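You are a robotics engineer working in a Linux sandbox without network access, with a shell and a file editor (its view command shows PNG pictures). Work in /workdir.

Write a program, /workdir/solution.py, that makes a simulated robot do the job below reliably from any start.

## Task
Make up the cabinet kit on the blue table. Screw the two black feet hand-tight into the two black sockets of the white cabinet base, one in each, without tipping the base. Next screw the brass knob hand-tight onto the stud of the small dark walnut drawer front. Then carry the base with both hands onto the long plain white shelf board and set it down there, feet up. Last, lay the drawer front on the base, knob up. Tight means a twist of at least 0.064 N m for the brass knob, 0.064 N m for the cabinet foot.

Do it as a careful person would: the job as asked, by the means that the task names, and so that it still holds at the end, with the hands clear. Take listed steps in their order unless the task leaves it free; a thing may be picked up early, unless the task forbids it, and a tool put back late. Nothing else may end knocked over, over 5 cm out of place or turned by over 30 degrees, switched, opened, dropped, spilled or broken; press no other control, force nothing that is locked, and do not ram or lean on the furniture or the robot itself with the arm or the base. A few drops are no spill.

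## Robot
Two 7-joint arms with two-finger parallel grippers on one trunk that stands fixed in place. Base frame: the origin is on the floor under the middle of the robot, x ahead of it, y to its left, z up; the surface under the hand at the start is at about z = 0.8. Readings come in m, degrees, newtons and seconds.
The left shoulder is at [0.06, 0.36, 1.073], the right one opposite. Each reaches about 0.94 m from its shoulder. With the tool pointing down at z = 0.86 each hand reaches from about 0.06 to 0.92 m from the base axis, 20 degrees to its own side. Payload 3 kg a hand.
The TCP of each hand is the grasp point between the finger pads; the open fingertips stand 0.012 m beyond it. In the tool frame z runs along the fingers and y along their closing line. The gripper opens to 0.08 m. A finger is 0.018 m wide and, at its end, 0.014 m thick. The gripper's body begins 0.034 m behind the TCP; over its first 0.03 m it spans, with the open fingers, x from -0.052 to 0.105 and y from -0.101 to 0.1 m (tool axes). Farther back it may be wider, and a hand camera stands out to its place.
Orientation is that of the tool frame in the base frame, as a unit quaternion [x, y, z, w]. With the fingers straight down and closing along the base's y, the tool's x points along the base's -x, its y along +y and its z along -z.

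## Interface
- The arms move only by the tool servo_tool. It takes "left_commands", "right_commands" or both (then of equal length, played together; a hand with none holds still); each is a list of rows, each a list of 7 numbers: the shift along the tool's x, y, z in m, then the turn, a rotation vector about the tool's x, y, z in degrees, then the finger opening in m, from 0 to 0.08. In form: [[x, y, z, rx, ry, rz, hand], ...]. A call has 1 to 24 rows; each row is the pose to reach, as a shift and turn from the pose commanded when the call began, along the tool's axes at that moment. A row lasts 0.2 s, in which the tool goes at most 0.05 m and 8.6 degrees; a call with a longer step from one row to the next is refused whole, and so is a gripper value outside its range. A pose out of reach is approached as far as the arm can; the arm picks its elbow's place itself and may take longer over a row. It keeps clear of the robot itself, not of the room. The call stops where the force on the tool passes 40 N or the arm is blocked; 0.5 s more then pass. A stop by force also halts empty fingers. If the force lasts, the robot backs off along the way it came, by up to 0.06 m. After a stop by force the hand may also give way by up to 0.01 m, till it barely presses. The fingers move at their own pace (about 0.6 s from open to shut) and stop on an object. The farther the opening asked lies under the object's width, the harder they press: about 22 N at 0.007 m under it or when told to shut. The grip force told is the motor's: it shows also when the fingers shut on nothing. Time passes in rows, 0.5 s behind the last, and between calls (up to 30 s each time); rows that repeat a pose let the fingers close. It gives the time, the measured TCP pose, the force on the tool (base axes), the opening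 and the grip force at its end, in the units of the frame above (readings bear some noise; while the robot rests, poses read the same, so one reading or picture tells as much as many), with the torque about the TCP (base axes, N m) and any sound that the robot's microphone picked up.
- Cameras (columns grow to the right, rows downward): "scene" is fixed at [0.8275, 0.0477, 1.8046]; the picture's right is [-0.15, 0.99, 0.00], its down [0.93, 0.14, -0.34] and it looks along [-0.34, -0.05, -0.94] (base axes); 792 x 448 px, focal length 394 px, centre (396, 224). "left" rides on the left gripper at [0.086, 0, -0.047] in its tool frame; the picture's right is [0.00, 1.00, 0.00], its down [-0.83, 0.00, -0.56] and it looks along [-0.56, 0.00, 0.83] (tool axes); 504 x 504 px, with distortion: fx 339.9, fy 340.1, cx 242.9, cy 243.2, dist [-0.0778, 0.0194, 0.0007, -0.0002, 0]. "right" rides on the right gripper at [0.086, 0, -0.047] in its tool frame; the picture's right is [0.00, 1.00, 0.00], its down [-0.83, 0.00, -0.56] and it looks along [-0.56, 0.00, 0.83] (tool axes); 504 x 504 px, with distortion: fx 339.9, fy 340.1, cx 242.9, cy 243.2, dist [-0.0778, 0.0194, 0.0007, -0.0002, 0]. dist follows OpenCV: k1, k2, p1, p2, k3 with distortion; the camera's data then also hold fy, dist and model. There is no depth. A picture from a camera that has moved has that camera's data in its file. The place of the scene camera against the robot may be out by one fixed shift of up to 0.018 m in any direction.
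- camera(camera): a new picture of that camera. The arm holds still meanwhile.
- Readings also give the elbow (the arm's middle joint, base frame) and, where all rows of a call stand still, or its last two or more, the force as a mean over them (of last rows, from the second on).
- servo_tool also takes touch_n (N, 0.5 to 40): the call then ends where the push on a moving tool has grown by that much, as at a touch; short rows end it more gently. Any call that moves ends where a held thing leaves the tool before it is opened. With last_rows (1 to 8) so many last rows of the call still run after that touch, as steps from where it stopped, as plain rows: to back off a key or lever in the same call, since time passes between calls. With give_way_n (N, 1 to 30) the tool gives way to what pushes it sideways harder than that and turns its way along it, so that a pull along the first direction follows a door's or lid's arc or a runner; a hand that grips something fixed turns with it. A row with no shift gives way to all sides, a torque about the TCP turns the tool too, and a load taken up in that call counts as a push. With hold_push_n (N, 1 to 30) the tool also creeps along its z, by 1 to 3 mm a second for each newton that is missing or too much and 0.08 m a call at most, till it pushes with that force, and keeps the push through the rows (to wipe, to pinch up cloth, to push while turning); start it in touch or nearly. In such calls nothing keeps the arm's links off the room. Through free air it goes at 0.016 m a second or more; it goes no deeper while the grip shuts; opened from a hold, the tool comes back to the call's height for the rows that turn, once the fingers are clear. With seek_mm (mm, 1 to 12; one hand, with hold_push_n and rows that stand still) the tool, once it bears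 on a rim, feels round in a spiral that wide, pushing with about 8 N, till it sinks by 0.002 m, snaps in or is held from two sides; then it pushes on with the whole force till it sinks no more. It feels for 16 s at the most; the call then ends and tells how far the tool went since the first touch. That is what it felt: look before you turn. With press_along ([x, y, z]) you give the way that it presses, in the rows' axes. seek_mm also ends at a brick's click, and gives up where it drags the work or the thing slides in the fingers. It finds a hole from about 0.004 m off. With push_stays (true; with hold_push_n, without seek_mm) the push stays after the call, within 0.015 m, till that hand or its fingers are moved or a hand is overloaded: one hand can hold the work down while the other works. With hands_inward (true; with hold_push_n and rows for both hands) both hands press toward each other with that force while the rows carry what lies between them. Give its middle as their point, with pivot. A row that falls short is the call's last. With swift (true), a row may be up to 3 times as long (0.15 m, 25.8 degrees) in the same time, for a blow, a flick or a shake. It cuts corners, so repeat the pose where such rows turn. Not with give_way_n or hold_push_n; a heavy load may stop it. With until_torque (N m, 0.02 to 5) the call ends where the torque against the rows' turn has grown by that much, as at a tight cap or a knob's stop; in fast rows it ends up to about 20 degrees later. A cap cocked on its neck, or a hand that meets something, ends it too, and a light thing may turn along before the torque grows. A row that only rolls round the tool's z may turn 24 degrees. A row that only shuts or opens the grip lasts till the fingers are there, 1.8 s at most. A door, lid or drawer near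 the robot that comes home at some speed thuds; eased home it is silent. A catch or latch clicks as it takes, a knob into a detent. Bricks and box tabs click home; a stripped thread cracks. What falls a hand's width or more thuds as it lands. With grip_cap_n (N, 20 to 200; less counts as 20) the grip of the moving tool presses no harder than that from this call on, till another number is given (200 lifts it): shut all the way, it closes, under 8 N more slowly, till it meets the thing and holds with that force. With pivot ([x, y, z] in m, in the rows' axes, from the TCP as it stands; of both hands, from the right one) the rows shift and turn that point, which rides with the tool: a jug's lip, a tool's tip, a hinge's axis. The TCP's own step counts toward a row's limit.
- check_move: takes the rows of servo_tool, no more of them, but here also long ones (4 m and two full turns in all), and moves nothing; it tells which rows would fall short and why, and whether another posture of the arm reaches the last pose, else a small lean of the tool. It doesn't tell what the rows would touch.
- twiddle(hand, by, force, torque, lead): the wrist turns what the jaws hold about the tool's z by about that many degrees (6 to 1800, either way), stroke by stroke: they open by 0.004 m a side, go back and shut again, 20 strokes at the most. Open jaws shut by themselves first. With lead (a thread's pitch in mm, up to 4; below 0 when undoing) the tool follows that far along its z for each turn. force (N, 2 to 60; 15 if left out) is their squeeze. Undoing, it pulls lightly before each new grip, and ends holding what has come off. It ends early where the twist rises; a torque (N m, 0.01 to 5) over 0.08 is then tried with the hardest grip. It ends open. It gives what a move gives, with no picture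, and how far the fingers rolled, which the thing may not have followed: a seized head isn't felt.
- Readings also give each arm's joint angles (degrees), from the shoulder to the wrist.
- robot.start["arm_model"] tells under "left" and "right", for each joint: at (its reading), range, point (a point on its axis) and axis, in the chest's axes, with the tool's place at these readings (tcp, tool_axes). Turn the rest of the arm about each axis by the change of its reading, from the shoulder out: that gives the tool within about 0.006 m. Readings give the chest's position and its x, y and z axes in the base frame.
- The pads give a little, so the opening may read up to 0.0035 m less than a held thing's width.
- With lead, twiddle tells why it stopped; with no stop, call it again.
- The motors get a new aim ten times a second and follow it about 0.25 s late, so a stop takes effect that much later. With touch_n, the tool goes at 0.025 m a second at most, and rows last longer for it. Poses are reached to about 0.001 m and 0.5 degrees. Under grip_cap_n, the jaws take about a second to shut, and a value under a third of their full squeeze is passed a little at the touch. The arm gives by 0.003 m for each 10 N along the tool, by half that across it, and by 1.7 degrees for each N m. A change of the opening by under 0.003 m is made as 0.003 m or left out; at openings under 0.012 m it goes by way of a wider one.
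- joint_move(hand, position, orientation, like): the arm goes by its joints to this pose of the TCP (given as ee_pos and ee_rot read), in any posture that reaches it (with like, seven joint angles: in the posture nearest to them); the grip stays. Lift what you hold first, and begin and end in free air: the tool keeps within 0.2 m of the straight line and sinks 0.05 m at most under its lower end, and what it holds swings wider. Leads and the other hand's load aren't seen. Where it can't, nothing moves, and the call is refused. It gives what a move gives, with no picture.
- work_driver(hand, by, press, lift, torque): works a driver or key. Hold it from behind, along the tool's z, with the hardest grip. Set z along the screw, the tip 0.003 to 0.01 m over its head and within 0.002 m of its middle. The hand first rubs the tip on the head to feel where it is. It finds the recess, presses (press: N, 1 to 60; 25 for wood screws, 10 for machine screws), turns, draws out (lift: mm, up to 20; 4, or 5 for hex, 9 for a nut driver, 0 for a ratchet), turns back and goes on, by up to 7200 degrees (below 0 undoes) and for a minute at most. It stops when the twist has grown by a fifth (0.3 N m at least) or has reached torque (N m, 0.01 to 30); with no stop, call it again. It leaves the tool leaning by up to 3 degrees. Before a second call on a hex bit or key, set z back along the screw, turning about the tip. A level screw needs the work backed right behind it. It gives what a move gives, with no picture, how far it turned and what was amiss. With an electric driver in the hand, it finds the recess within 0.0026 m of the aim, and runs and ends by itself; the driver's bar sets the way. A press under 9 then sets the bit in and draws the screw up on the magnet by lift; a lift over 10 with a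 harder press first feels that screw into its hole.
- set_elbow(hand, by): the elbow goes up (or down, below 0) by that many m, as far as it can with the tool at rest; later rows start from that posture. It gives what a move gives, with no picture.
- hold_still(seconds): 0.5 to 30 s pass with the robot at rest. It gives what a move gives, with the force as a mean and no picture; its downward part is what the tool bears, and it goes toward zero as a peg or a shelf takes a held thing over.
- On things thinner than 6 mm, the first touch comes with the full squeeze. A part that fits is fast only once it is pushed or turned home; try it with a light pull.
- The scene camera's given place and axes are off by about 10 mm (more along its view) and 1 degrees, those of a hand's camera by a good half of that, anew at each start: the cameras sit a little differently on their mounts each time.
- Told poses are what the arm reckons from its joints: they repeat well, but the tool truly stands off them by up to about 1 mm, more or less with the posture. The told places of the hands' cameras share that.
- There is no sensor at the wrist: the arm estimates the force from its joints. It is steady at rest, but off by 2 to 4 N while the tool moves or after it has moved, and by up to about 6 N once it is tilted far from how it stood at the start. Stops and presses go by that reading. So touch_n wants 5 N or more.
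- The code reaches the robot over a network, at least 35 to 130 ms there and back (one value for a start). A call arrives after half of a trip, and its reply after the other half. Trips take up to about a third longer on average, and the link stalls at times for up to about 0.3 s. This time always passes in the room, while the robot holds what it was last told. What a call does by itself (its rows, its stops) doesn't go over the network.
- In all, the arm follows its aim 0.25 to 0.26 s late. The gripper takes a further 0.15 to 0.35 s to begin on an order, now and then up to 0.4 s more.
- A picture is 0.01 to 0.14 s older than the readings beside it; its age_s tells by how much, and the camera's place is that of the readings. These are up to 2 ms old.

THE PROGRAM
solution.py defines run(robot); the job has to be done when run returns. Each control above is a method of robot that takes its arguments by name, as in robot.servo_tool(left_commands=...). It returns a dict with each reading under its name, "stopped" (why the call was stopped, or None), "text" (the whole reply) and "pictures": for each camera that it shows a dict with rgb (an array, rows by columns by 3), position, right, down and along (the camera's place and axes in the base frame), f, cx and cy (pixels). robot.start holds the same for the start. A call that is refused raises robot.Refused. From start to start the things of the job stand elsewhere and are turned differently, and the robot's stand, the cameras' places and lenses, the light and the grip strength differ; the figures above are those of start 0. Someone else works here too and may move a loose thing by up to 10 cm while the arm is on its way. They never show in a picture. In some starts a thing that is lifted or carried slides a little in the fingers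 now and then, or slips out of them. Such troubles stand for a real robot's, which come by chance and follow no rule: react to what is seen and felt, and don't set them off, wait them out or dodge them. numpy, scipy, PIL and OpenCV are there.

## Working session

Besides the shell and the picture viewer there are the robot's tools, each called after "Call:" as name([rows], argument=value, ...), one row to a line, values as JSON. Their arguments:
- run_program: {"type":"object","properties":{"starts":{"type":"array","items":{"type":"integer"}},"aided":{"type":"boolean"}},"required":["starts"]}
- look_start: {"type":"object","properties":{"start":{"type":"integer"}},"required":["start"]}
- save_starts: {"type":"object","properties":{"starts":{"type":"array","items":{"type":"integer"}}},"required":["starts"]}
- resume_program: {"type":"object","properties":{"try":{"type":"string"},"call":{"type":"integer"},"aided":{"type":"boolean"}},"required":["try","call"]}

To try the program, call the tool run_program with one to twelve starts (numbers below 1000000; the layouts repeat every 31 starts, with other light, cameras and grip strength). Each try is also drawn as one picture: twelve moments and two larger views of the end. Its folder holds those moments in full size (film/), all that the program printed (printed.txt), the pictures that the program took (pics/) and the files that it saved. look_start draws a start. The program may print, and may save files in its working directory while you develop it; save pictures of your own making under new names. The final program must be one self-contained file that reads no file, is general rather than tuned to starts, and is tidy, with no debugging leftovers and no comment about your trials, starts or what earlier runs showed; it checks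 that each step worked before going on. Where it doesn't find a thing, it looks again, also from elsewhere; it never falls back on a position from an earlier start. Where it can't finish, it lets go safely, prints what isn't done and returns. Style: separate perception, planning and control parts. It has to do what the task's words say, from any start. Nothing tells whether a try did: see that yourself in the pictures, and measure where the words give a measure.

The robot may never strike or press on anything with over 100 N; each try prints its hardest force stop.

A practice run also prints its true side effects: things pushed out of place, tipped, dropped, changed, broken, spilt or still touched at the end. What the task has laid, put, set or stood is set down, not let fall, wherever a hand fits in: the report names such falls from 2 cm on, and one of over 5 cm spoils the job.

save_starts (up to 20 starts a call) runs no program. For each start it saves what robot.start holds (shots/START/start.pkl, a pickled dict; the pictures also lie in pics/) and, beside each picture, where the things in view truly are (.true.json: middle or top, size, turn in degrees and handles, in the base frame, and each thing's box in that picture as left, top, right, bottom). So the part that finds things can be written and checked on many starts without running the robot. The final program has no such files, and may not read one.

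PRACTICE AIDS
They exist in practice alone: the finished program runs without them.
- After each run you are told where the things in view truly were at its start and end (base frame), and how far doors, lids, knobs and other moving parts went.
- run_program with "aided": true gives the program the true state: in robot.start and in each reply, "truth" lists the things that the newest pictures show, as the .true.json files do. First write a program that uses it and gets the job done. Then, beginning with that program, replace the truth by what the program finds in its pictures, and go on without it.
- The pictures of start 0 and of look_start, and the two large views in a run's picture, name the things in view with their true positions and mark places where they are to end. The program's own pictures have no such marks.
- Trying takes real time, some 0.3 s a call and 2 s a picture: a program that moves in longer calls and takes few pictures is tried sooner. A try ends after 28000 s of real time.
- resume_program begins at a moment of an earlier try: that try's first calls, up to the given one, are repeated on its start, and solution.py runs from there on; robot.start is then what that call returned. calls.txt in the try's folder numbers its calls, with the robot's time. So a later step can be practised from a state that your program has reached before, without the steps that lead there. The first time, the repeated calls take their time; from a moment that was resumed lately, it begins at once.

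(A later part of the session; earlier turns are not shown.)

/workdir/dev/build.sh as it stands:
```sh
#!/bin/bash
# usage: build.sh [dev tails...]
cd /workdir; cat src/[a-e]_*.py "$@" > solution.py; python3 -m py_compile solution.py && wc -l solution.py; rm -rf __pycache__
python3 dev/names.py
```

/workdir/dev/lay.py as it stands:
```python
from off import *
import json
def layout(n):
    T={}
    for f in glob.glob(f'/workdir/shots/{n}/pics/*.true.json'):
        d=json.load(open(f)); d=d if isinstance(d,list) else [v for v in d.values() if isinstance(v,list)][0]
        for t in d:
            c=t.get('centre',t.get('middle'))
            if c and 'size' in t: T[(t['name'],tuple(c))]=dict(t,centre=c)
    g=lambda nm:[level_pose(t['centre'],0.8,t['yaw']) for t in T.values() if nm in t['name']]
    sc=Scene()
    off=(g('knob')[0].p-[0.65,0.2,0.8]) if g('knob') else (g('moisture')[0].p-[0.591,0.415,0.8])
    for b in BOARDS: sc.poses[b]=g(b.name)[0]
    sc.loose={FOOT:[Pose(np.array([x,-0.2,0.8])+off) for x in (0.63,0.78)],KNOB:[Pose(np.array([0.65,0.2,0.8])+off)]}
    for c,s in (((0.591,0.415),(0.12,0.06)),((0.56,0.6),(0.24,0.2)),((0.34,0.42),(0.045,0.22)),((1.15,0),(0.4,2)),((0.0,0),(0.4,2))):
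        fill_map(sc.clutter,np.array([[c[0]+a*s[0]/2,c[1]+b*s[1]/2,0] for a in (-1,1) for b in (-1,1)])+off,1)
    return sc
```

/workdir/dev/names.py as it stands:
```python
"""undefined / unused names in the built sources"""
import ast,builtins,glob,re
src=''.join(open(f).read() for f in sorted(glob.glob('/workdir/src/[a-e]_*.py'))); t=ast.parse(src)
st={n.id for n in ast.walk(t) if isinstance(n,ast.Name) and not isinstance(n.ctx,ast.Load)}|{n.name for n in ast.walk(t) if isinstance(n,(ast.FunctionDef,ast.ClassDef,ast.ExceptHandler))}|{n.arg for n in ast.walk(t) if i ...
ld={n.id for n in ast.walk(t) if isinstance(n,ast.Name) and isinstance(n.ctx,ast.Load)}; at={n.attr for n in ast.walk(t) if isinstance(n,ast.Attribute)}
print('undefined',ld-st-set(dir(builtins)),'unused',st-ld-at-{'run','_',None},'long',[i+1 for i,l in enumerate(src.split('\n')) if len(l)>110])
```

```bash
cd /workdir && cat src/b_perception.py
```

```text
# =============================================================================
# Perception
# =============================================================================

# How far a fit may stray from its guess: x, y, z in m, then turns about them in degrees.
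FIXED = (1e-6, 1e-6, 1e-6, 1e-4, 1e-4, 1e-4)
TURNING = (1e-6, 1e-6, 1e-6, 0.3, 0.3, 0.3)
STANDING = (0.05, 0.05, 1e-5, 1e-3, 1e-3, 1e-3)
UPRIGHT = (0.05, 0.05, 0.02, 1e-3, 1e-3, 1e-3)
FLAT = (0.05, 0.05, 1e-5, 1e-3, 1e-3, 20)
LEVEL = (0.05, 0.05, 0.001, 1e-3, 1e-3, 20)
SWINGING = (0.05, 0.05, 1e-5, 30, 30, 1e-3)
FREE = (0.05, 0.05, 0.02, 30, 30, 30)

COARSE = (24, 16, 12, 8, 5, 3, 2.5, 2.5)      # edge search ranges of a fit's rounds, px
FINE = (10, 6, 4, 2.5, 2.5, 2.5)

CELL = 0.004                                   # of the maps of the table
MAP_X, MAP_Y = np.arange(0.10, 1.08, CELL), np.arange(-0.62, 0.62, CELL)
MAP_XY = np.stack(np.meshgrid(MAP_X, MAP_Y, indexing="ij"), axis=-1)
CLUTTER_HEIGHT = 0.055                         # taken for all that is neither table nor kit


def map_index(points):
    points = np.asarray(points)
    return tuple(np.clip(np.rint((points[..., k] - axis[0]) / CELL).astype(int), 0, len(axis) - 1)
                 for k, axis in enumerate((MAP_X, MAP_Y)))


def fill(image, points, value):
    """Paint the convex hull of (column, row) points."""
    fine = np.rint(np.clip(points, -1e4, 1e4) * 16).astype(np.int32, order="C")
    cv2.fillConvexPoly(image, cv2.convexHull(fine), value, shift=4)


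def fill_map(image, points, value):
    fill(image, (points[:, 1::-1] - [MAP_Y[0], MAP_X[0]]) / CELL, value)


def grown(image, radius):
    size = 2 * round(radius) + 1
    return cv2.dilate(image, cv2.getStructuringElement(cv2.MORPH_ELLIPSE, (size, size)))


def opened(image, size):
    return cv2.morphologyEx(image.astype(np.uint8), cv2.MORPH_OPEN, np.ones((size, size), np.uint8))


def sample(image, pixels):
    return ndimage.map_coordinates(image, [pixels[..., 1], pixels[..., 0]], order=1)


class Camera:
    """What has been learnt of a hand camera: its colour cast, and how it is off its told place."""

    TABLE_HUE = np.array([0.87, 1.0, 1.15])
    WHITE = 180.0

    def __init__(self):
        self.gains = None
        self.mount = Pose(np.zeros(3))      # in the tool frame
        self.placed = self.aimed = False    # whether the mount's shift and its turn are known

    def balance(self, rgb):
        """The first picture sets the gains: its bluish part is table, its bright part shelf."""
        if self.gains is None:
            pixels = cv2.blur(rgb, (7, 7))[::3, ::3].reshape(-1, 3)
            pixels = pixels[pixels[:, 1] > 60]
            warmth = np.log((pixels[:, 0] + 1) / (pixels[:, 2] + 1))
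            table = np.median(pixels[np.abs(warmth - np.percentile(warmth, 15)) < 0.08], axis=0)
            level = self.WHITE / np.percentile(pixels[:, 1], 93)
            self.gains = (level * self.TABLE_HUE * table[1] / table).astype(np.float32)
        return rgb * self.gains


class View:
    """A hand camera's picture, undistorted and sorted into the colours of the kit."""

    def __init__(self, picture, camera, tool, opening):
        self.camera, self.tool = camera, tool
        axes = np.array([picture["right"], picture["down"], picture["along"]]).T
        told = Pose(np.array(picture["position"]), Rotation.from_matrix(axes).as_matrix())
        self.told = tool.inverse() @ told
        self.f, self.centre = picture["f"], np.array([picture["cx"], picture["cy"]])
        pinhole = np.array([[self.f, 0, picture["cx"]], [0, self.f, picture["cy"]], [0, 0, 1]])
        lens = pinhole.copy()
        lens[1, 1] = picture.get("fy", self.f)
        rgb = cv2.undistort(np.asarray(picture["rgb"], np.float32), lens,
                            np.array(picture.get("dist", np.zeros(5)), float), None, pinhole)
        self.rgb = camera.balance(rgb)
        self.clear = np.zeros(rgb.shape[:2], np.float32)
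        self.clear[3:-3, 3:-3] = 1
        self._sort_colours()
        if not camera.placed:
            place_camera(self, opening)
        self._hide_fingers(opening)

    @property
    def pose(self):
        return self.tool @ self.camera.mount @ self.told

    def _sort_colours(self):
        """masks tell where each colour is; contrasts fall sharply at that colour's outline."""
        red, green, blue = cv2.split(cv2.GaussianBlur(self.rgb, (0, 0), 0.8) + 6)
        warmth, yellow = np.log(red / blue), np.log(green / np.sqrt(red * blue))
        brass = (warmth > 0.3) & (yellow > 0.07)
        table = (warmth < -0.14) & (green > 42) & (np.abs(yellow) < 0.08)
        walnut = (warmth > 0.1) & (yellow < 0.05) & (green < 140) & (red > 1.08 * green)
        grey = ~(brass | table | walnut) & (warmth < 0.25)
        groove = cv2.morphologyEx(np.log(blue), cv2.MORPH_BLACKHAT, np.ones((7, 7), np.uint8))
        masks = dict(brass=brass, table=table, walnut=walnut, groove=grown(groove, 1) > 0.12,
                     black=grey & (green < 115), white=grey & (green > 100))
        self.masks = {name: mask.astype(np.float32) for name, mask in masks.items()}
        self.contrasts = dict(white=red, black=-70 * np.log(blue + 4), brass=2 * (green - blue),
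                              walnut=2 * (red - blue) - 0.3 * blue)

    def _hide_fingers(self, opening):
        margin = 0.001 if self.camera.placed else 0.01
        sections = [(0.012, -0.001, 0.014), (-0.005, -0.001, 0.016), (-0.04, 0.006, 0.03)]
        for side, stretch in product((-1, 1), (sections[:2], sections[1:])):
            corners = [(x * (0.009 + margin), side * (opening / 2 + y), z + margin)
                       for z, inner, outer in stretch
                       for y in (inner - margin, outer + margin) for x in (-1, 1)]
            fill(self.clear, self.project(self.tool.apply(corners)), 0)
        body = list(product((-0.02, 0.02), (-0.1, 0.1), (-0.033 + margin, -0.06)))
        fill(self.clear, self.project(self.tool.apply(body)), 0)

    def silhouette(self, shape, pose):
        image = np.zeros(self.clear.shape, np.uint8)
        for piece in shape:
            fill(image, self.project(pose.apply(piece.vertices)), 1)
        return image

    def without(self, things):
        """This view with the places of some (shape, pose) pairs left out."""
        view = copy(self)
        for shape, pose in things:
            view.clear = view.clear * (1 - grown(self.silhouette(shape, pose), 4))
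        return view

    def without_colour(self, colour):
        view = copy(self)
        view.clear = self.clear * (1 - grown(opened(self.masks[colour], 7), 5))
        return view

    def project(self, points):
        local = self.pose.inverse().apply(points)
        return self.centre + self.f * local[..., :2] / np.maximum(local[..., 2:], 1e-4)

    def on_level(self, pixel, z):
        """The point at height z that a pixel shows."""
        pose = self.pose
        ray = pose.R @ np.append((np.asarray(pixel) - self.centre) / self.f, 1)
        return pose.p + ray * (z - pose.p[2]) / ray[2]

    def pixels_per_metre(self, point):
        return self.f / max(self.pose.inverse().apply(point)[2], 1e-3)


def outline(view, shape, pose):
    """Yield for each piece its colour, its visible outline points and their normals in the picture."""
    eye = pose.inverse().apply(view.pose.p)
    for piece in shape:
        rays = piece.points - eye
        chosen = np.flatnonzero(np.sum(rays * piece.face_a, 1) * np.sum(rays * piece.face_b, 1) < 0)
        for other in shape:
            if other is not piece and len(chosen):
                until = np.inf if other.colour == piece.colour else 0.999
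                chosen = chosen[~other.crossed_by(eye, rays[chosen], until)]
        outward = np.cross(piece.tangents[chosen], rays[chosen])
        outward *= np.sign(np.sum(outward * (piece.face_a + piece.face_b)[chosen], 1))[:, None]
        normals = (outward @ pose.R.T @ view.pose.R)[:, :2]
        normals /= np.linalg.norm(normals, axis=1, keepdims=True) + 1e-12
        points = pose.apply(piece.points[chosen])
        seen = sample(view.clear, view.project(points)) > 0.99
        if seen.any():
            yield piece.colour, points[seen], normals[seen]


def edge_offsets(view, colour, points, normals, span):
    """How many px outward of each outline point the colour's edge lies; NaN where there is none."""
    steps = np.arange(-span - 2, span + 2.01, 0.5)
    pixels = view.project(points)[:, None] + steps[:, None] * normals[:, None]
    contrast, mask = sample(view.contrasts[colour], pixels), sample(view.masks[colour], pixels)
    fall = contrast[:, 2:-4] - contrast[:, 4:-2]
    before, here, after = fall[:, :-2], fall[:, 1:-1], fall[:, 2:]
    steps = steps[4:-4]
    merit = (here * (here >= before) * (here > after) * mask[:, :-8] * (1 - 0.7 * mask[:, 8:])
             * sample(view.clear, pixels[:, 8:]) * (1 - 0.5 * np.abs(steps) / span))
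    best = np.arange(len(points)), merit.argmax(axis=1)
    bend = np.maximum(2 * here[best] - before[best] - after[best], 1e-6)
    offsets = steps[best[1]] + 0.25 * (after[best] - before[best]) / bend
    return np.where(merit[best] > 2.5, offsets, np.nan)


def edge_equations(views, shape, pose, span):
    """The edge offsets of all views, and how they change with the pose and with the camera's mount."""
    offsets, slopes = [np.zeros(0)], [np.zeros((0, 12))]
    for view in views:
        camera = view.pose
        for colour, points, normals in outline(view, shape, pose):
            local = camera.inverse().apply(points)
            depth = local[:, 2:]
            inward = -np.sum(normals * local[:, :2], 1, keepdims=True) / depth
            by_local = view.f / depth * np.hstack([normals, inward])
            by_world = by_local @ camera.R.T
            offsets.append(edge_offsets(view, colour, points, normals, span))
            by_turn, by_swing = (np.radians(np.cross(points - centre, by_world))
                                 for centre in (pose.p, view.tool.p))
            slopes.append(np.hstack([by_world, by_turn,
                                     -by_world @ view.tool.R, -by_swing @ view.tool.R]))
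    return np.concatenate(offsets), np.vstack(slopes)


def difference(pose, origin):
    return np.concatenate([pose.p - origin.p, turn_vector(pose.R @ origin.R.T)])


def stepped(pose, step):
    return Pose(pose.p + step[:3], turn(step[3:]) @ pose.R)


def fit(views, shape, guess, play, spans=COARSE, mount_play=()):
    """Move a shape till its outline lies on the pictures' edges; with mount_play, the camera too.

    Returns the pose and the share of the outline that the pictures bear out.
    """
    pose, camera = guess, views[0].camera
    mount_guess, play = camera.mount, np.array(play + mount_play)
    for span in spans:
        offsets, slopes = edge_equations(views, shape, pose, span)
        found = np.isfinite(offsets)
        if found.sum() < 10:
            return pose, 0.0
        offsets, slopes = offsets[found], slopes[found, :len(play)] * play
        strayed = np.append(difference(pose, guess), difference(camera.mount, mount_guess))[:len(play)]
        step = np.zeros(len(play))
        for scale in (span, span / 2, span / 4, span / 4):
            weighted = slopes.T / (1 + ((offsets - slopes @ step) / scale) ** 2)
            step = np.linalg.solve(weighted @ slopes + np.eye(len(play)),
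                                   weighted @ offsets - strayed / play)
        step *= play
        pose = stepped(pose, step[:6])
        if mount_play:
            camera.mount = stepped(camera.mount, step[6:])
    offsets, _ = edge_equations(views, shape, pose, spans[-1])
    return pose, float(np.sum(np.abs(offsets) < 0.7 * spans[-1]) / max(len(offsets), 20))


def place_camera(view, opening):
    """Find the shift of a camera's mount from where its picture shows the finger pads."""
    pads, camera = pad_shape(opening), view.camera
    _, points, normals = zip(*outline(view, pads, view.tool))
    points, normals = np.vstack(points)[::3], np.vstack(normals)[::3]
    shifts = np.mgrid[-0.025:0.025:0.0012, -0.018:0.018:0.0012, -0.03:0.03:0.0012].reshape(3, -1).T
    pixels = view.project(points - (shifts @ view.tool.R.T)[:, None])
    darkness = cv2.GaussianBlur(view.contrasts["black"], (0, 0), 2)
    fall = sample(darkness, pixels - 4 * normals) - sample(darkness, pixels + 4 * normals)
    merit = np.clip(fall, -40, 40) * sample(view.masks["black"], pixels - 4 * normals)
    camera.mount = Pose(shifts[merit.sum(axis=1).argmax()])
    _, score = fit([view], pads, view.tool, FIXED, FINE, (0.01, 0.01, 0.01, 0.3, 0.02, 0.3))
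    camera.placed = score > 0.55
    if not camera.placed:
        camera.mount = Pose(np.zeros(3))


def aim_cameras(views):
    """Find the turn of each camera's mount from how the bare base looks from different sides."""
    for camera in {view.camera for view in views if view.camera.placed and not view.camera.aimed}:
        mount = camera.mount
        own = [view for view in views if view.camera is camera]
        guess = next(match_board(views, BASE.bare, TABLE_Z))
        camera.aimed = fit(own, BASE.bare, guess, FLAT, COARSE, TURNING)[1] > 0.6
        if not camera.aimed:
            camera.mount = mount


def best_fit(views, shape, guesses, play):
    return max((fit(views, shape, guess, play) for guess in guesses), key=lambda found: found[1])


def find_again(views, name, shape, guesses, play=LEVEL):
    """The exact pose of a thing that should be near one of the guesses; unless FREE, at their height."""
    pose, score = best_fit(views, shape, guesses, play)
    if score < 0.4 or (play is not FREE and abs(pose.p[2] - guesses[0].p[2]) > 0.008):
        raise Setback(f"the {name} is not where it was")
    return pose if play is FREE else pose.at(guesses[0].p[2])


@dataclass
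class Scene:
    """Where the things were last seen, and which seats have their part screwed in."""
    poses: dict = field(default_factory=dict)
    fitted: dict = field(default_factory=lambda: {board: [] for board in BOARDS})
    loose: dict = field(default_factory=lambda: {FOOT: [], KNOB: []})
    clutter: np.ndarray = field(default_factory=lambda: np.zeros(MAP_XY.shape[:2], np.uint8))
    from_joint: np.ndarray = field(default_factory=lambda: np.ones(MAP_XY.shape[:2]))

    def shape(self, board):
        return sum((board.fittings[seat] for seat in self.fitted[board]), board.bare)

    def free_seats(self, board):
        return [seat for seat in range(len(board.seats)) if seat not in self.fitted[board]]

    def seat(self, board, seat):
        return self.poses[board] @ Pose(board.seats[seat])

    def things(self, *but):
        """The (shape, pose) pairs of the kit, but for those with the poses given."""
        things = [(self.shape(board), pose) for board, pose in self.poses.items()]
        things += [(part.shape, pose) for part, poses in self.loose.items() for pose in poses]
        return [(shape, pose) for shape, pose in things if pose not in but]

    def relief(self, *but, under=np.inf):
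        """A map of heights. With under, only what begins below that height counts."""
        heights = (TABLE_Z + CLUTTER_HEIGHT * self.clutter).astype(np.float32)
        solids = [pose.apply(piece.vertices) for shape, pose in self.things(*but) for piece in shape]
        for solid in sorted(solids, key=lambda points: points[:, 2].max()):
            if solid[:, 2].min() < under:
                fill_map(heights, solid, float(solid[:, 2].max()))
        return heights

    def support(self, points, boards=BOARDS):
        """The height of the table, or of the board that lies there."""
        heights = np.full(np.shape(points)[:-1], TABLE_Z)
        for board in boards:
            pose = self.poses[board]
            over = board.inset(pose, points) > 0
            heights = np.maximum(heights, over * (pose.p[2] + board.size[2]))
        return heights

    def lies_on(self, board, lower):
        pose, under = self.poses.get(board), self.poses.get(lower)
        return (pose is not None and pose.tilt < 3 and abs(pose.p[2] - under.p[2] - lower.size[2]) < 0.006
                and lower.inset(under, board.rim(pose)).min() > -0.004)


def colour_map(views, colour, z):
    """For each cell at height z: in how many views it has that colour, and in how many it is seen."""
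    points = np.dstack([MAP_XY, np.full(MAP_XY.shape[:2], z)])
    votes = seen = 0
    for view in views:
        pixels = view.project(points)
        votes = votes + sample(view.masks[colour] * view.clear, pixels)
        seen = seen + sample(view.clear, pixels)
    return votes, seen


def table_top(views):
    """The cells within the outline of the blue table."""
    top = opened(colour_map(views, "table", TABLE_Z)[0] > 0.5, 9)
    if top.any():
        fill(top, np.argwhere(top)[:, ::-1], 1)
    return grown(top, 0.03 / CELL) > 0


def match_board(views, shape, z):
    """Yield the level poses at which a shape's plan matches the maps of its colours, the best first."""
    on_table, yaws = table_top(views), np.arange(0, 360, 4)
    half = int(apart(vertices_of(shape), ORIGIN.p).max() / CELL) + 6
    merits = np.zeros((len(yaws), *on_table.shape), np.float32)
    for piece in shape:
        votes, seen = colour_map(views, piece.colour, z + piece.vertices[:, 2].max())
        evidence = np.where(on_table, (2 * votes - seen) / np.maximum(seen, 1), -1)
        for yaw, merit in zip(yaws, merits):
            inside = np.zeros((2 * half + 1, 2 * half + 1), np.float32)
            fill(inside, (piece.vertices @ turn(UP * yaw).T)[:, 1::-1] / CELL + half, 1)
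            around = grown(inside, 4) - inside
            merit += cv2.filter2D(evidence, -1, inside / inside.sum() - 0.5 * around / around.sum())
    for _ in range(3):
        k, *cell = np.unravel_index(merits.argmax(), merits.shape)
        yield level_pose(MAP_XY[tuple(cell)], z, yaws[k])
        alike = np.abs(wrap(yaws - yaws[k], 180)) < 20
        merits[alike[:, None, None] & (apart(MAP_XY, MAP_XY[tuple(cell)]) < 0.04)] = -np.inf


def find_board(views, scene, board):
    """A board on the table or on the boards found before it, level or not; None if it isn't seen.

    Where both ways round look alike, it is taken to lie the way that it last did.
    """
    lower, shape, last = BOARDS[:BOARDS.index(board)], scene.shape(board), scene.poses.get(board)
    landmarks = shape if board is BASE else board.bare
    if board is not FRONT:
        views = [view.without_colour("walnut") for view in views]
    guesses = list(match_board(views, landmarks, TABLE_Z))
    z = float(scene.support(guesses[0].p, lower))
    if z > TABLE_Z:
        guesses = list(match_board(views, landmarks, z))
    pose, score = best_fit(views, shape, [level_pose(guess.p, scene.support(guess.p, lower), guess.yaw)
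                                          for guess in guesses + [last] if guess], FLAT)
    if last:
        other = fit(views, shape, pose.turned(UP * 180, pose.p), FLAT)
        pose, score = max((pose, score), other, key=lambda found: found[1] + 0.08 * (
            abs(wrap(found[0].yaw - last.yaw)) < 90))
    if scene.support(board.rim(pose), lower).max() > TABLE_Z or score < 0.7:
        askew, askew_score = fit(views, shape, pose, FREE)
        if askew_score > score + 0.1 and (askew.tilt > 2.5 or abs(askew.p[2] - pose.p[2]) > 0.007):
            pose, score = askew, askew_score
    return pose if score > 0.58 else None


def resting_poses(part, point, z):
    """A part standing, then lying in all directions, with its middle over a point."""
    vertices, poses = vertices_of(part.shape), []
    for lean in [np.zeros(3)] + [part.lying_tilt * direction(way) for way in range(0, 360, 15)]:
        rotation = turn(lean)
        origin = point - rotation[:, 2] * 0.75 * part.head
        poses.append(Pose(at_height(origin, z - (vertices @ rotation[2]).min()), rotation))
    return poses


def overlap(silhouette, region, clear):
    return np.sum(silhouette * region * clear) / max(np.sum(np.maximum(silhouette, region) * clear), 1)


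def likeness(views, part, pose):
    """How well the part's colour fills its silhouette and no more; one view in three may be blocked."""
    shares = []
    for view in views:
        silhouette = view.silhouette(part.shape, pose)
        if sample(view.clear, view.project(pose.apply(vertices_of(part.shape)))).mean() > 0.7:
            around = grown(silhouette, 0.25 * part.width * view.pixels_per_metre(pose.p))
            shares.append(overlap(silhouette, view.masks[part.colour] * around, view.clear))
    shares = sorted(shares)[len(shares) // 3:]
    return sum(shares) / (len(shares) + 0.2)


def part_blobs(view, scene, part):
    """Yield the patches of a picture that have the part's colour and size, each with its place."""
    mask = opened(view.masks[part.colour] * view.clear, 5)
    count, labels, stats, centroids = cv2.connectedComponentsWithStats(mask)
    for label in range(1, count):
        point = view.on_level(centroids[label], TABLE_Z + part.width / 2)
        size = np.sqrt(stats[label, cv2.CC_STAT_AREA]) / view.pixels_per_metre(point)
        on_map = MAP_X[0] < point[0] < MAP_X[-1] and MAP_Y[0] < point[1] < MAP_Y[-1]
        if on_map and 0.55 < size / part.width < 2.0:
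            yield labels == label, centroids[label], float(scene.support(point))


def guess_part(view, part, blob, centroid, z):
    """The standing pose and the best lying pose that would explain a patch."""
    poses = []
    for pose in resting_poses(part, np.zeros(3), z):
        middle = pose.apply(UP * 0.75 * part.head)
        poses.append(pose.shifted(view.on_level(centroid, middle[2]) - middle))
    return poses[0], max(poses[1:], key=lambda pose: overlap(
        view.silhouette(part.shape, pose), blob, view.clear))


def find_parts(views, scene, part, count):
    """Up to count loose parts, standing or lying."""
    fittings = [(scene.shape(board)[1:], pose) for board, pose in scene.poses.items()]
    views, candidates = [view.without(fittings) for view in views], []
    for view in views:
        for blob in part_blobs(view, scene, part):
            for guess, play in zip(guess_part(view, part, *blob), (UPRIGHT, FREE)):
                pose, _ = fit(views, part.shape, guess, play, COARSE[1:])
                if abs(pose.apply(vertices_of(part.shape))[:, 2].min() - blob[2]) < 0.022:
                    candidates.append((likeness(views, part, pose) + 0.03 * (play is UPRIGHT), pose))
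    found = []
    for merit, pose in sorted(candidates, key=lambda candidate: -candidate[0]):
        distinct = all(apart(part.head_of(pose), part.head_of(other)) > 0.7 * part.width
                       for other in found)
        if merit > 0.62 and distinct:
            found.append(settled(scene, part, pose))
    return found[:count]


def settled(scene, part, pose):
    """A part's pose, put exactly upright on what it stands on, or no flatter than it can lie."""
    if pose.tilt > 12:
        return pose.turned(lean_of(pose.axis) * min(part.lying_tilt / pose.tilt - 1, 0), part.head_of(pose))
    z = float(scene.support(pose.p))
    return level_pose(pose.p, z if pose.p[2] < z + 0.007 else pose.p[2])


def find_clutter(views, scene):
    """The cells that no view shows as bare table, and that are no part of the kit."""
    kit = grown((Scene(scene.poses, scene.fitted, scene.loose).relief() > TABLE_Z + 0.001)
                .astype(np.uint8), 3)
    votes, _ = colour_map(views, "table", TABLE_Z)
    _, seen = colour_map([view.without(scene.things()) for view in views], "table", TABLE_Z)
    shaded = (seen < 0.5) & (grown(kit, 0.05 / CELL) > 0)
    return opened((votes < 0.5) & (kit == 0) & ~shaded, 4)


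def find_joint(views, scene):
    """Each cell's distance from the straight groove in which two table tops meet."""
    votes, seen = colour_map(views, "groove", TABLE_Z)
    groove = (votes > 0.4 * seen) & (grown(scene.relief(), 4) < TABLE_Z + 0.001)
    lines = cv2.HoughLines(groove.astype(np.uint8), 1, np.radians(0.5), round(0.2 / CELL))
    if lines is None:
        return scene.from_joint
    (offset, angle), (rows, columns) = lines.reshape(-1, 2)[0], np.indices(groove.shape)
    return CELL * np.abs(columns * np.cos(angle) + rows * np.sin(angle) - offset)


def read_scene(views, scene):
    """Bring the scene up to date from views of the whole table; returns what wasn't found."""
    if not scene.fitted[BASE]:
        aim_cameras(views)
    for board in BOARDS:
        pose = find_board(views, scene, board)
        if pose is None:
            return [board]
        scene.poses[board] = pose
    missing = []
    for board in (BASE, FRONT):
        count = len(scene.free_seats(board))
        scene.loose[board.part] = find_parts(views, scene, board.part, count) if count else []
        if len(scene.loose[board.part]) < count:
            missing.append(board.part)
    scene.clutter = find_clutter(views, scene)
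    scene.from_joint = find_joint(views, scene)
    return missing


def find_stud(view, front):
    """The root of the stud, from its bright end; failing that, the middle of the drawer front."""
    tip = front.apply(STUD + UP * STUD_LENGTH)
    scale, expected = view.pixels_per_metre(tip), view.project(tip)
    rows, columns = np.indices(view.clear.shape)
    near = np.hypot(columns - expected[0], rows - expected[1]) < 0.004 * scale
    near &= view.clear > 0
    shine = cv2.GaussianBlur(view.rgb[..., 2], (0, 0), 1)[near]
    if len(shine) == 0 or shine.max() < np.median(shine) + 25:
        return front.apply(STUD)
    weights = np.maximum(shine - (shine.max() + np.median(shine)) / 2, 0)
    pixel = [np.average(axis[near], weights=weights) for axis in (columns, rows)]
    return view.on_level(pixel, tip[2]) - UP * STUD_LENGTH


def turned_with(scene, board, seat, least, most):
    """Guesses for a board that has turned clockwise about a seat, by an angle in this range."""
    return [scene.poses[board].turned(-UP * angle, scene.seat(board, seat).p)
            for angle in np.arange(least, most + 1, 3.5)]


def find_seat(view, scene, board, seat):
    """The exact place of a seat, from close by."""
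    pose = scene.poses[board] = find_again([view], board.name, scene.shape(board), [scene.poses[board]])
    if board is FRONT:
        return find_stud(view, pose)
    return find_again([view], "socket", SOCKET_SHAPES[seat], [pose], STANDING).apply(SOCKETS[seat])


def find_held(view, part, assumed):
    """A part's pose in the tool frame; it may have slid between the pads, or swung about them."""
    guesses = [view.tool @ assumed.turned((0, swing, 0), np.zeros(3)).shifted(UP * slide)
               for slide, swing in product((0, 0.006, 0.012), (0, -12, 12, -25, 25))]
    pose = find_again([view], part.name, part.shape, guesses, FREE)
    if abs(pose.p[2] - guesses[0].p[2]) < 0.003:
        pose, _ = fit([view], part.shape, pose.at(guesses[0].p[2]), SWINGING, FINE)
    return view.tool.inverse() @ pose
```

```bash
cd /workdir && dev/build.sh dev/log.py && cd dev && cat t11.py | head -60 && time python3 t11.py 2>&1 | tail -40
```

```text
1836 solution.py
undefined set() unused {'__init__', '__matmul__', '__post_init__'} long []
from lay import *
ims=[]
for n in range(31):
    try: sc=layout(n)
    except IndexError: print(n,'incomplete'); continue
    t=time.time(); o=[n,'W' if is_workable(sc,BASE) else 'drag!',[plan_grasp(sc,FOOT,p) is not None for p in sc.loose[FOOT]]]
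    seat=max((0,1),key=lambda k:spare_reach('right',sc.seat(BASE,k).p)); sc.fitted[BASE]=[seat]; feet=sc.loose[FOOT]; R=[]
    for keep in feet:
        sc.loose[FOOT]=[keep]; c,P=plan_swing(sc,seat); room=room_around(sc,BASE); R.append((c,P,keep,min(room[map_index(BASE.rim(p))].min() for p in P)))
    o+=[[(round(float(r[0]),1),round(float(r[3])*1000)) for r in R]]; c,P,keep,_=min(R,key=lambda r:r[0]); sc.loose[FOOT]=[keep]; b0=sc.poses[BASE]; sc.poses[BASE]=P[-1]
    o+=['turn',3*len(P),(P[-1].p-b0.p)[:2],is_workable(sc,BASE),plan_grasp(sc,FOOT,keep) is not None]
    sc.loose[FOOT]=[]; sc.fitted[BASE]=[0,1]
    if not is_workable(sc,FRONT):
        c,sh=plan_drag(sc,FRONT); pr=plan_press(sc,FRONT,sh); sc.poses[FRONT]=sc.poses[FRONT].shifted(sh); o+=['drag',round(c,1),sh[:2],pr and (pr[0],round(180-pr[1].tilt),round(roll_of(*pr))),is_workable(sc,FRONT)]
    o+=['knob',plan_grasp(sc,KNOB,sc.loose[KNOB][0]) is not None]; sc.loose[KNOB]=[]; sc.fitted[FRONT]=[0]
    d,pl=plan_carry(sc); o+=[is_workable(sc,BASE),d,(pl.p-sc.poses[SHELF].p)[:2].round(2),round(plan_shelf_place(sc.poses[SHELF],d)[0],3)]
    sc.poses[BASE]=pl; L=plan_laying(sc)
    if L:
        h,g,r=L; f=sc.poses[FRONT]; rt=plan_route(sc.relief(f),h,g,r,load_of(FRONT.bare,g.inverse()@f,0.032),pl.yaw+90); o+=[h,len(rt),round(max(p.p[2] for p in rt),3)]
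    else: o+=['NOLAY']
    print(*o,round(time.time()-t,1))
0 W [True, True] [(1.9, 20), (1.9, 20)] turn 87 [-0.012 -0.004] True True knob True True 1 [ 0.   -0.01] 0.041 left 45 0.905 1.4
1 W [True, True] [(4.0, 12), (2.2, 20)] turn 96 [-0.048 -0.02 ] True True knob True True 1 [-0.01 -0.05] 0.041 left 46 0.905 1.4
2 W [True, True] [(4.2, 14), (2.4, 18)] turn 96 [-0.044 -0.024] True True drag 1.0 [-0.052  0.   ] ('left', 12, 45) True knob True True 1 [ 0. -0.] 0.075 left 46 0.901 1.4
3 W [True, True] [(2.4, 20), (2.4, 20)] turn 90 [-0.008  0.028] True True knob True True 1 [ 0. -0.] 0.058 left 39 0.901 1.5
4 W [True, True] [(1.4, 20), (1.7, 20)] turn 69 [-0.028  0.004] True True knob True True 1 [ 0.   -0.03] 0.041 left 42 0.905 1.5
5 W [True, True] [(2.3, 20), (2.3, 17)] turn 93 [-0.036  0.   ] True True drag 1.4 [-0.064  0.024] ('left', 12, 45) True knob True True 1 [ 0. -0.] 0.094 left 46 0.905 1.4
6 W [True, True] [(2.5, 18), (2.3, 20)] turn 99 [-0.032  0.016] True True drag 1.3 [-0.06   0.024] ('left', 12, 45) True knob True True 1 [ 0. -0.] 0.086 left 38 0.905 1.5
7 W [True, True] [(1.8, 20), (1.9, 20)] turn 90 [-0.012  0.   ] True True knob True True 1 [ 0.   -0.03] 0.041 left 43 0.905 1.4
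8 W [True, True] [(2.4, 36), (2.1, 20)] turn 90 [-0.048 -0.012] True True knob True True 1 [ 0. -0.] 0.058 left 37 0.901 1.4
9 W [True, True] [(2.1, 20), (2.1, 20)] turn 90 [-0.036 -0.004] True True knob True True 1 [ 0.01 -0.1 ] 0.043 left 46 0.901 1.4
10 W [True, True] [(1.8, 20), (1.9, 20)] turn 90 [-0.012  0.   ] True True knob True True 1 [ 0.   -0.03] 0.041 left 43 0.901 1.3
11 W [True, True] [(2.1, 20), (2.0, 20)] turn 93 [-0.048 -0.016] True True drag 0.7 [-0.036  0.004] ('left', 12, 45) True knob True True 1 [ 0. -0.] 0.089 left 45 0.905 1.4
12 W [True, True] [(2.9, 16), (2.7, 20)] turn 108 [-0.04 -0.04] True True drag 0.9 [-0.028  0.036] ('left', 12, 45) True knob True True 1 [ 0. -0.] 0.047 left 39 0.901 1.3
13 W [True, True] [(2.1, 18), (2.1, 20)] turn 84 [-0.012 -0.008] True True knob True True 1 [-0.   -0.05] 0.044 left 43 0.905 1.3
14 W [True, True] [(3.7, 12), (2.1, 20)] turn 90 [-0.052 -0.016] True True knob True True 1 [ 0.   -0.04] 0.04 left 41 0.905 1.3
15 W [True, True] [(2.0, 18), (2.4, 17)] turn 90 [-0.012  0.   ] True True knob True True 1 [ 0. -0.] 0.082 left 42 0.905 1.4
16 W [True, True] [(2.7, 16), (2.3, 18)] turn 102 [-0.04 -0.02] True True knob True True 1 [ 0. -0.] 0.073 left 43 0.905 1.5
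17 W [True, True] [(2.1, 16), (1.9, 20)] turn 90 [-0.016  0.   ] True True knob True True 1 [ 0. -0.] 0.058 left 37 0.901 1.4
18 W [True, True] [(4.2, 20), (2.3, 20)] turn 93 [-0.056 -0.028] True True knob True True 1 [ 0. -0.] 0.047 left 37 0.901 1.5
19 W [True, True] [(1.9, 20), (1.9, 20)] turn 90 [-0.008  0.   ] True True knob True True -1 [0.   0.08] 0.041 left 37 0.901 1.5
20 W [True, True] [(3.8, 20), (2.3, 20)] turn 93 [-0.056 -0.024] True True knob True True 1 [ 0. -0.] 0.047 left 37 0.901 1.4
21 W [True, True] [(2.6, 20), (2.4, 20)] turn 90 [-0.052  0.036] True True knob True True 1 [ 0. -0.] 0.047 left 38 0.901 1.4
22 W [True, True] [(2.3, 16), (2.0, 20)] turn 84 [-0.044 -0.02 ] True True knob True True 1 [ 0. -0.] 0.047 left 38 0.901 1.4
23 W [True, True] [(2.2, 20), (2.0, 20)] turn 90 [-0.052 -0.016] True True knob True True 1 [ 0. -0.] 0.047 left 39 0.905 1.3
24 W [True, True] [(2.1, 20), (2.1, 18)] turn 84 [-0.048  0.028] True True knob True True 1 [ 0. -0.] 0.047 left 41 0.905 1.3
25 W [True, True] [(2.6, 20), (1.9, 20)] turn 72 [-0.028 -0.016] True True knob True True -1 [0.01 0.1 ] 0.043 left 34 0.901 1.3
26 W [True, True] [(3.7, 12), (2.1, 20)] turn 90 [-0.052 -0.016] True True drag 1.1 [-0.056  0.   ] ('left', 12, 45) True knob True True 1 [ 0.   -0.04] 0.04 left 39 0.905 1.4
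27 W [True, True] [(3.7, 12), (2.1, 20)] turn 90 [-0.052 -0.016] True True knob True True 1 [ 0.   -0.04] 0.04 left 43 0.905 1.4
28 W [True, True] [(2.0, 20), (2.0, 20)] turn 90 [-0.024  0.   ] True True knob True True -1 [0.   0.08] 0.041 left 38 0.905 1.3
29 W [True, True] [(2.2, 20), (2.4, 20)] turn 87 [-0.016  0.044] True True knob True True 1 [ 0. -0.] 0.058 left 41 0.901 1.4
30 W [True, True] [(3.7, 12), (1.9, 20)] turn 78 [-0.028 -0.016] True True knob True True -1 [0.03 0.1 ] 0.003 left 41 0.905 1.4
real	0m43.880s
user	0m43.754s
sys	0m0.132s
```

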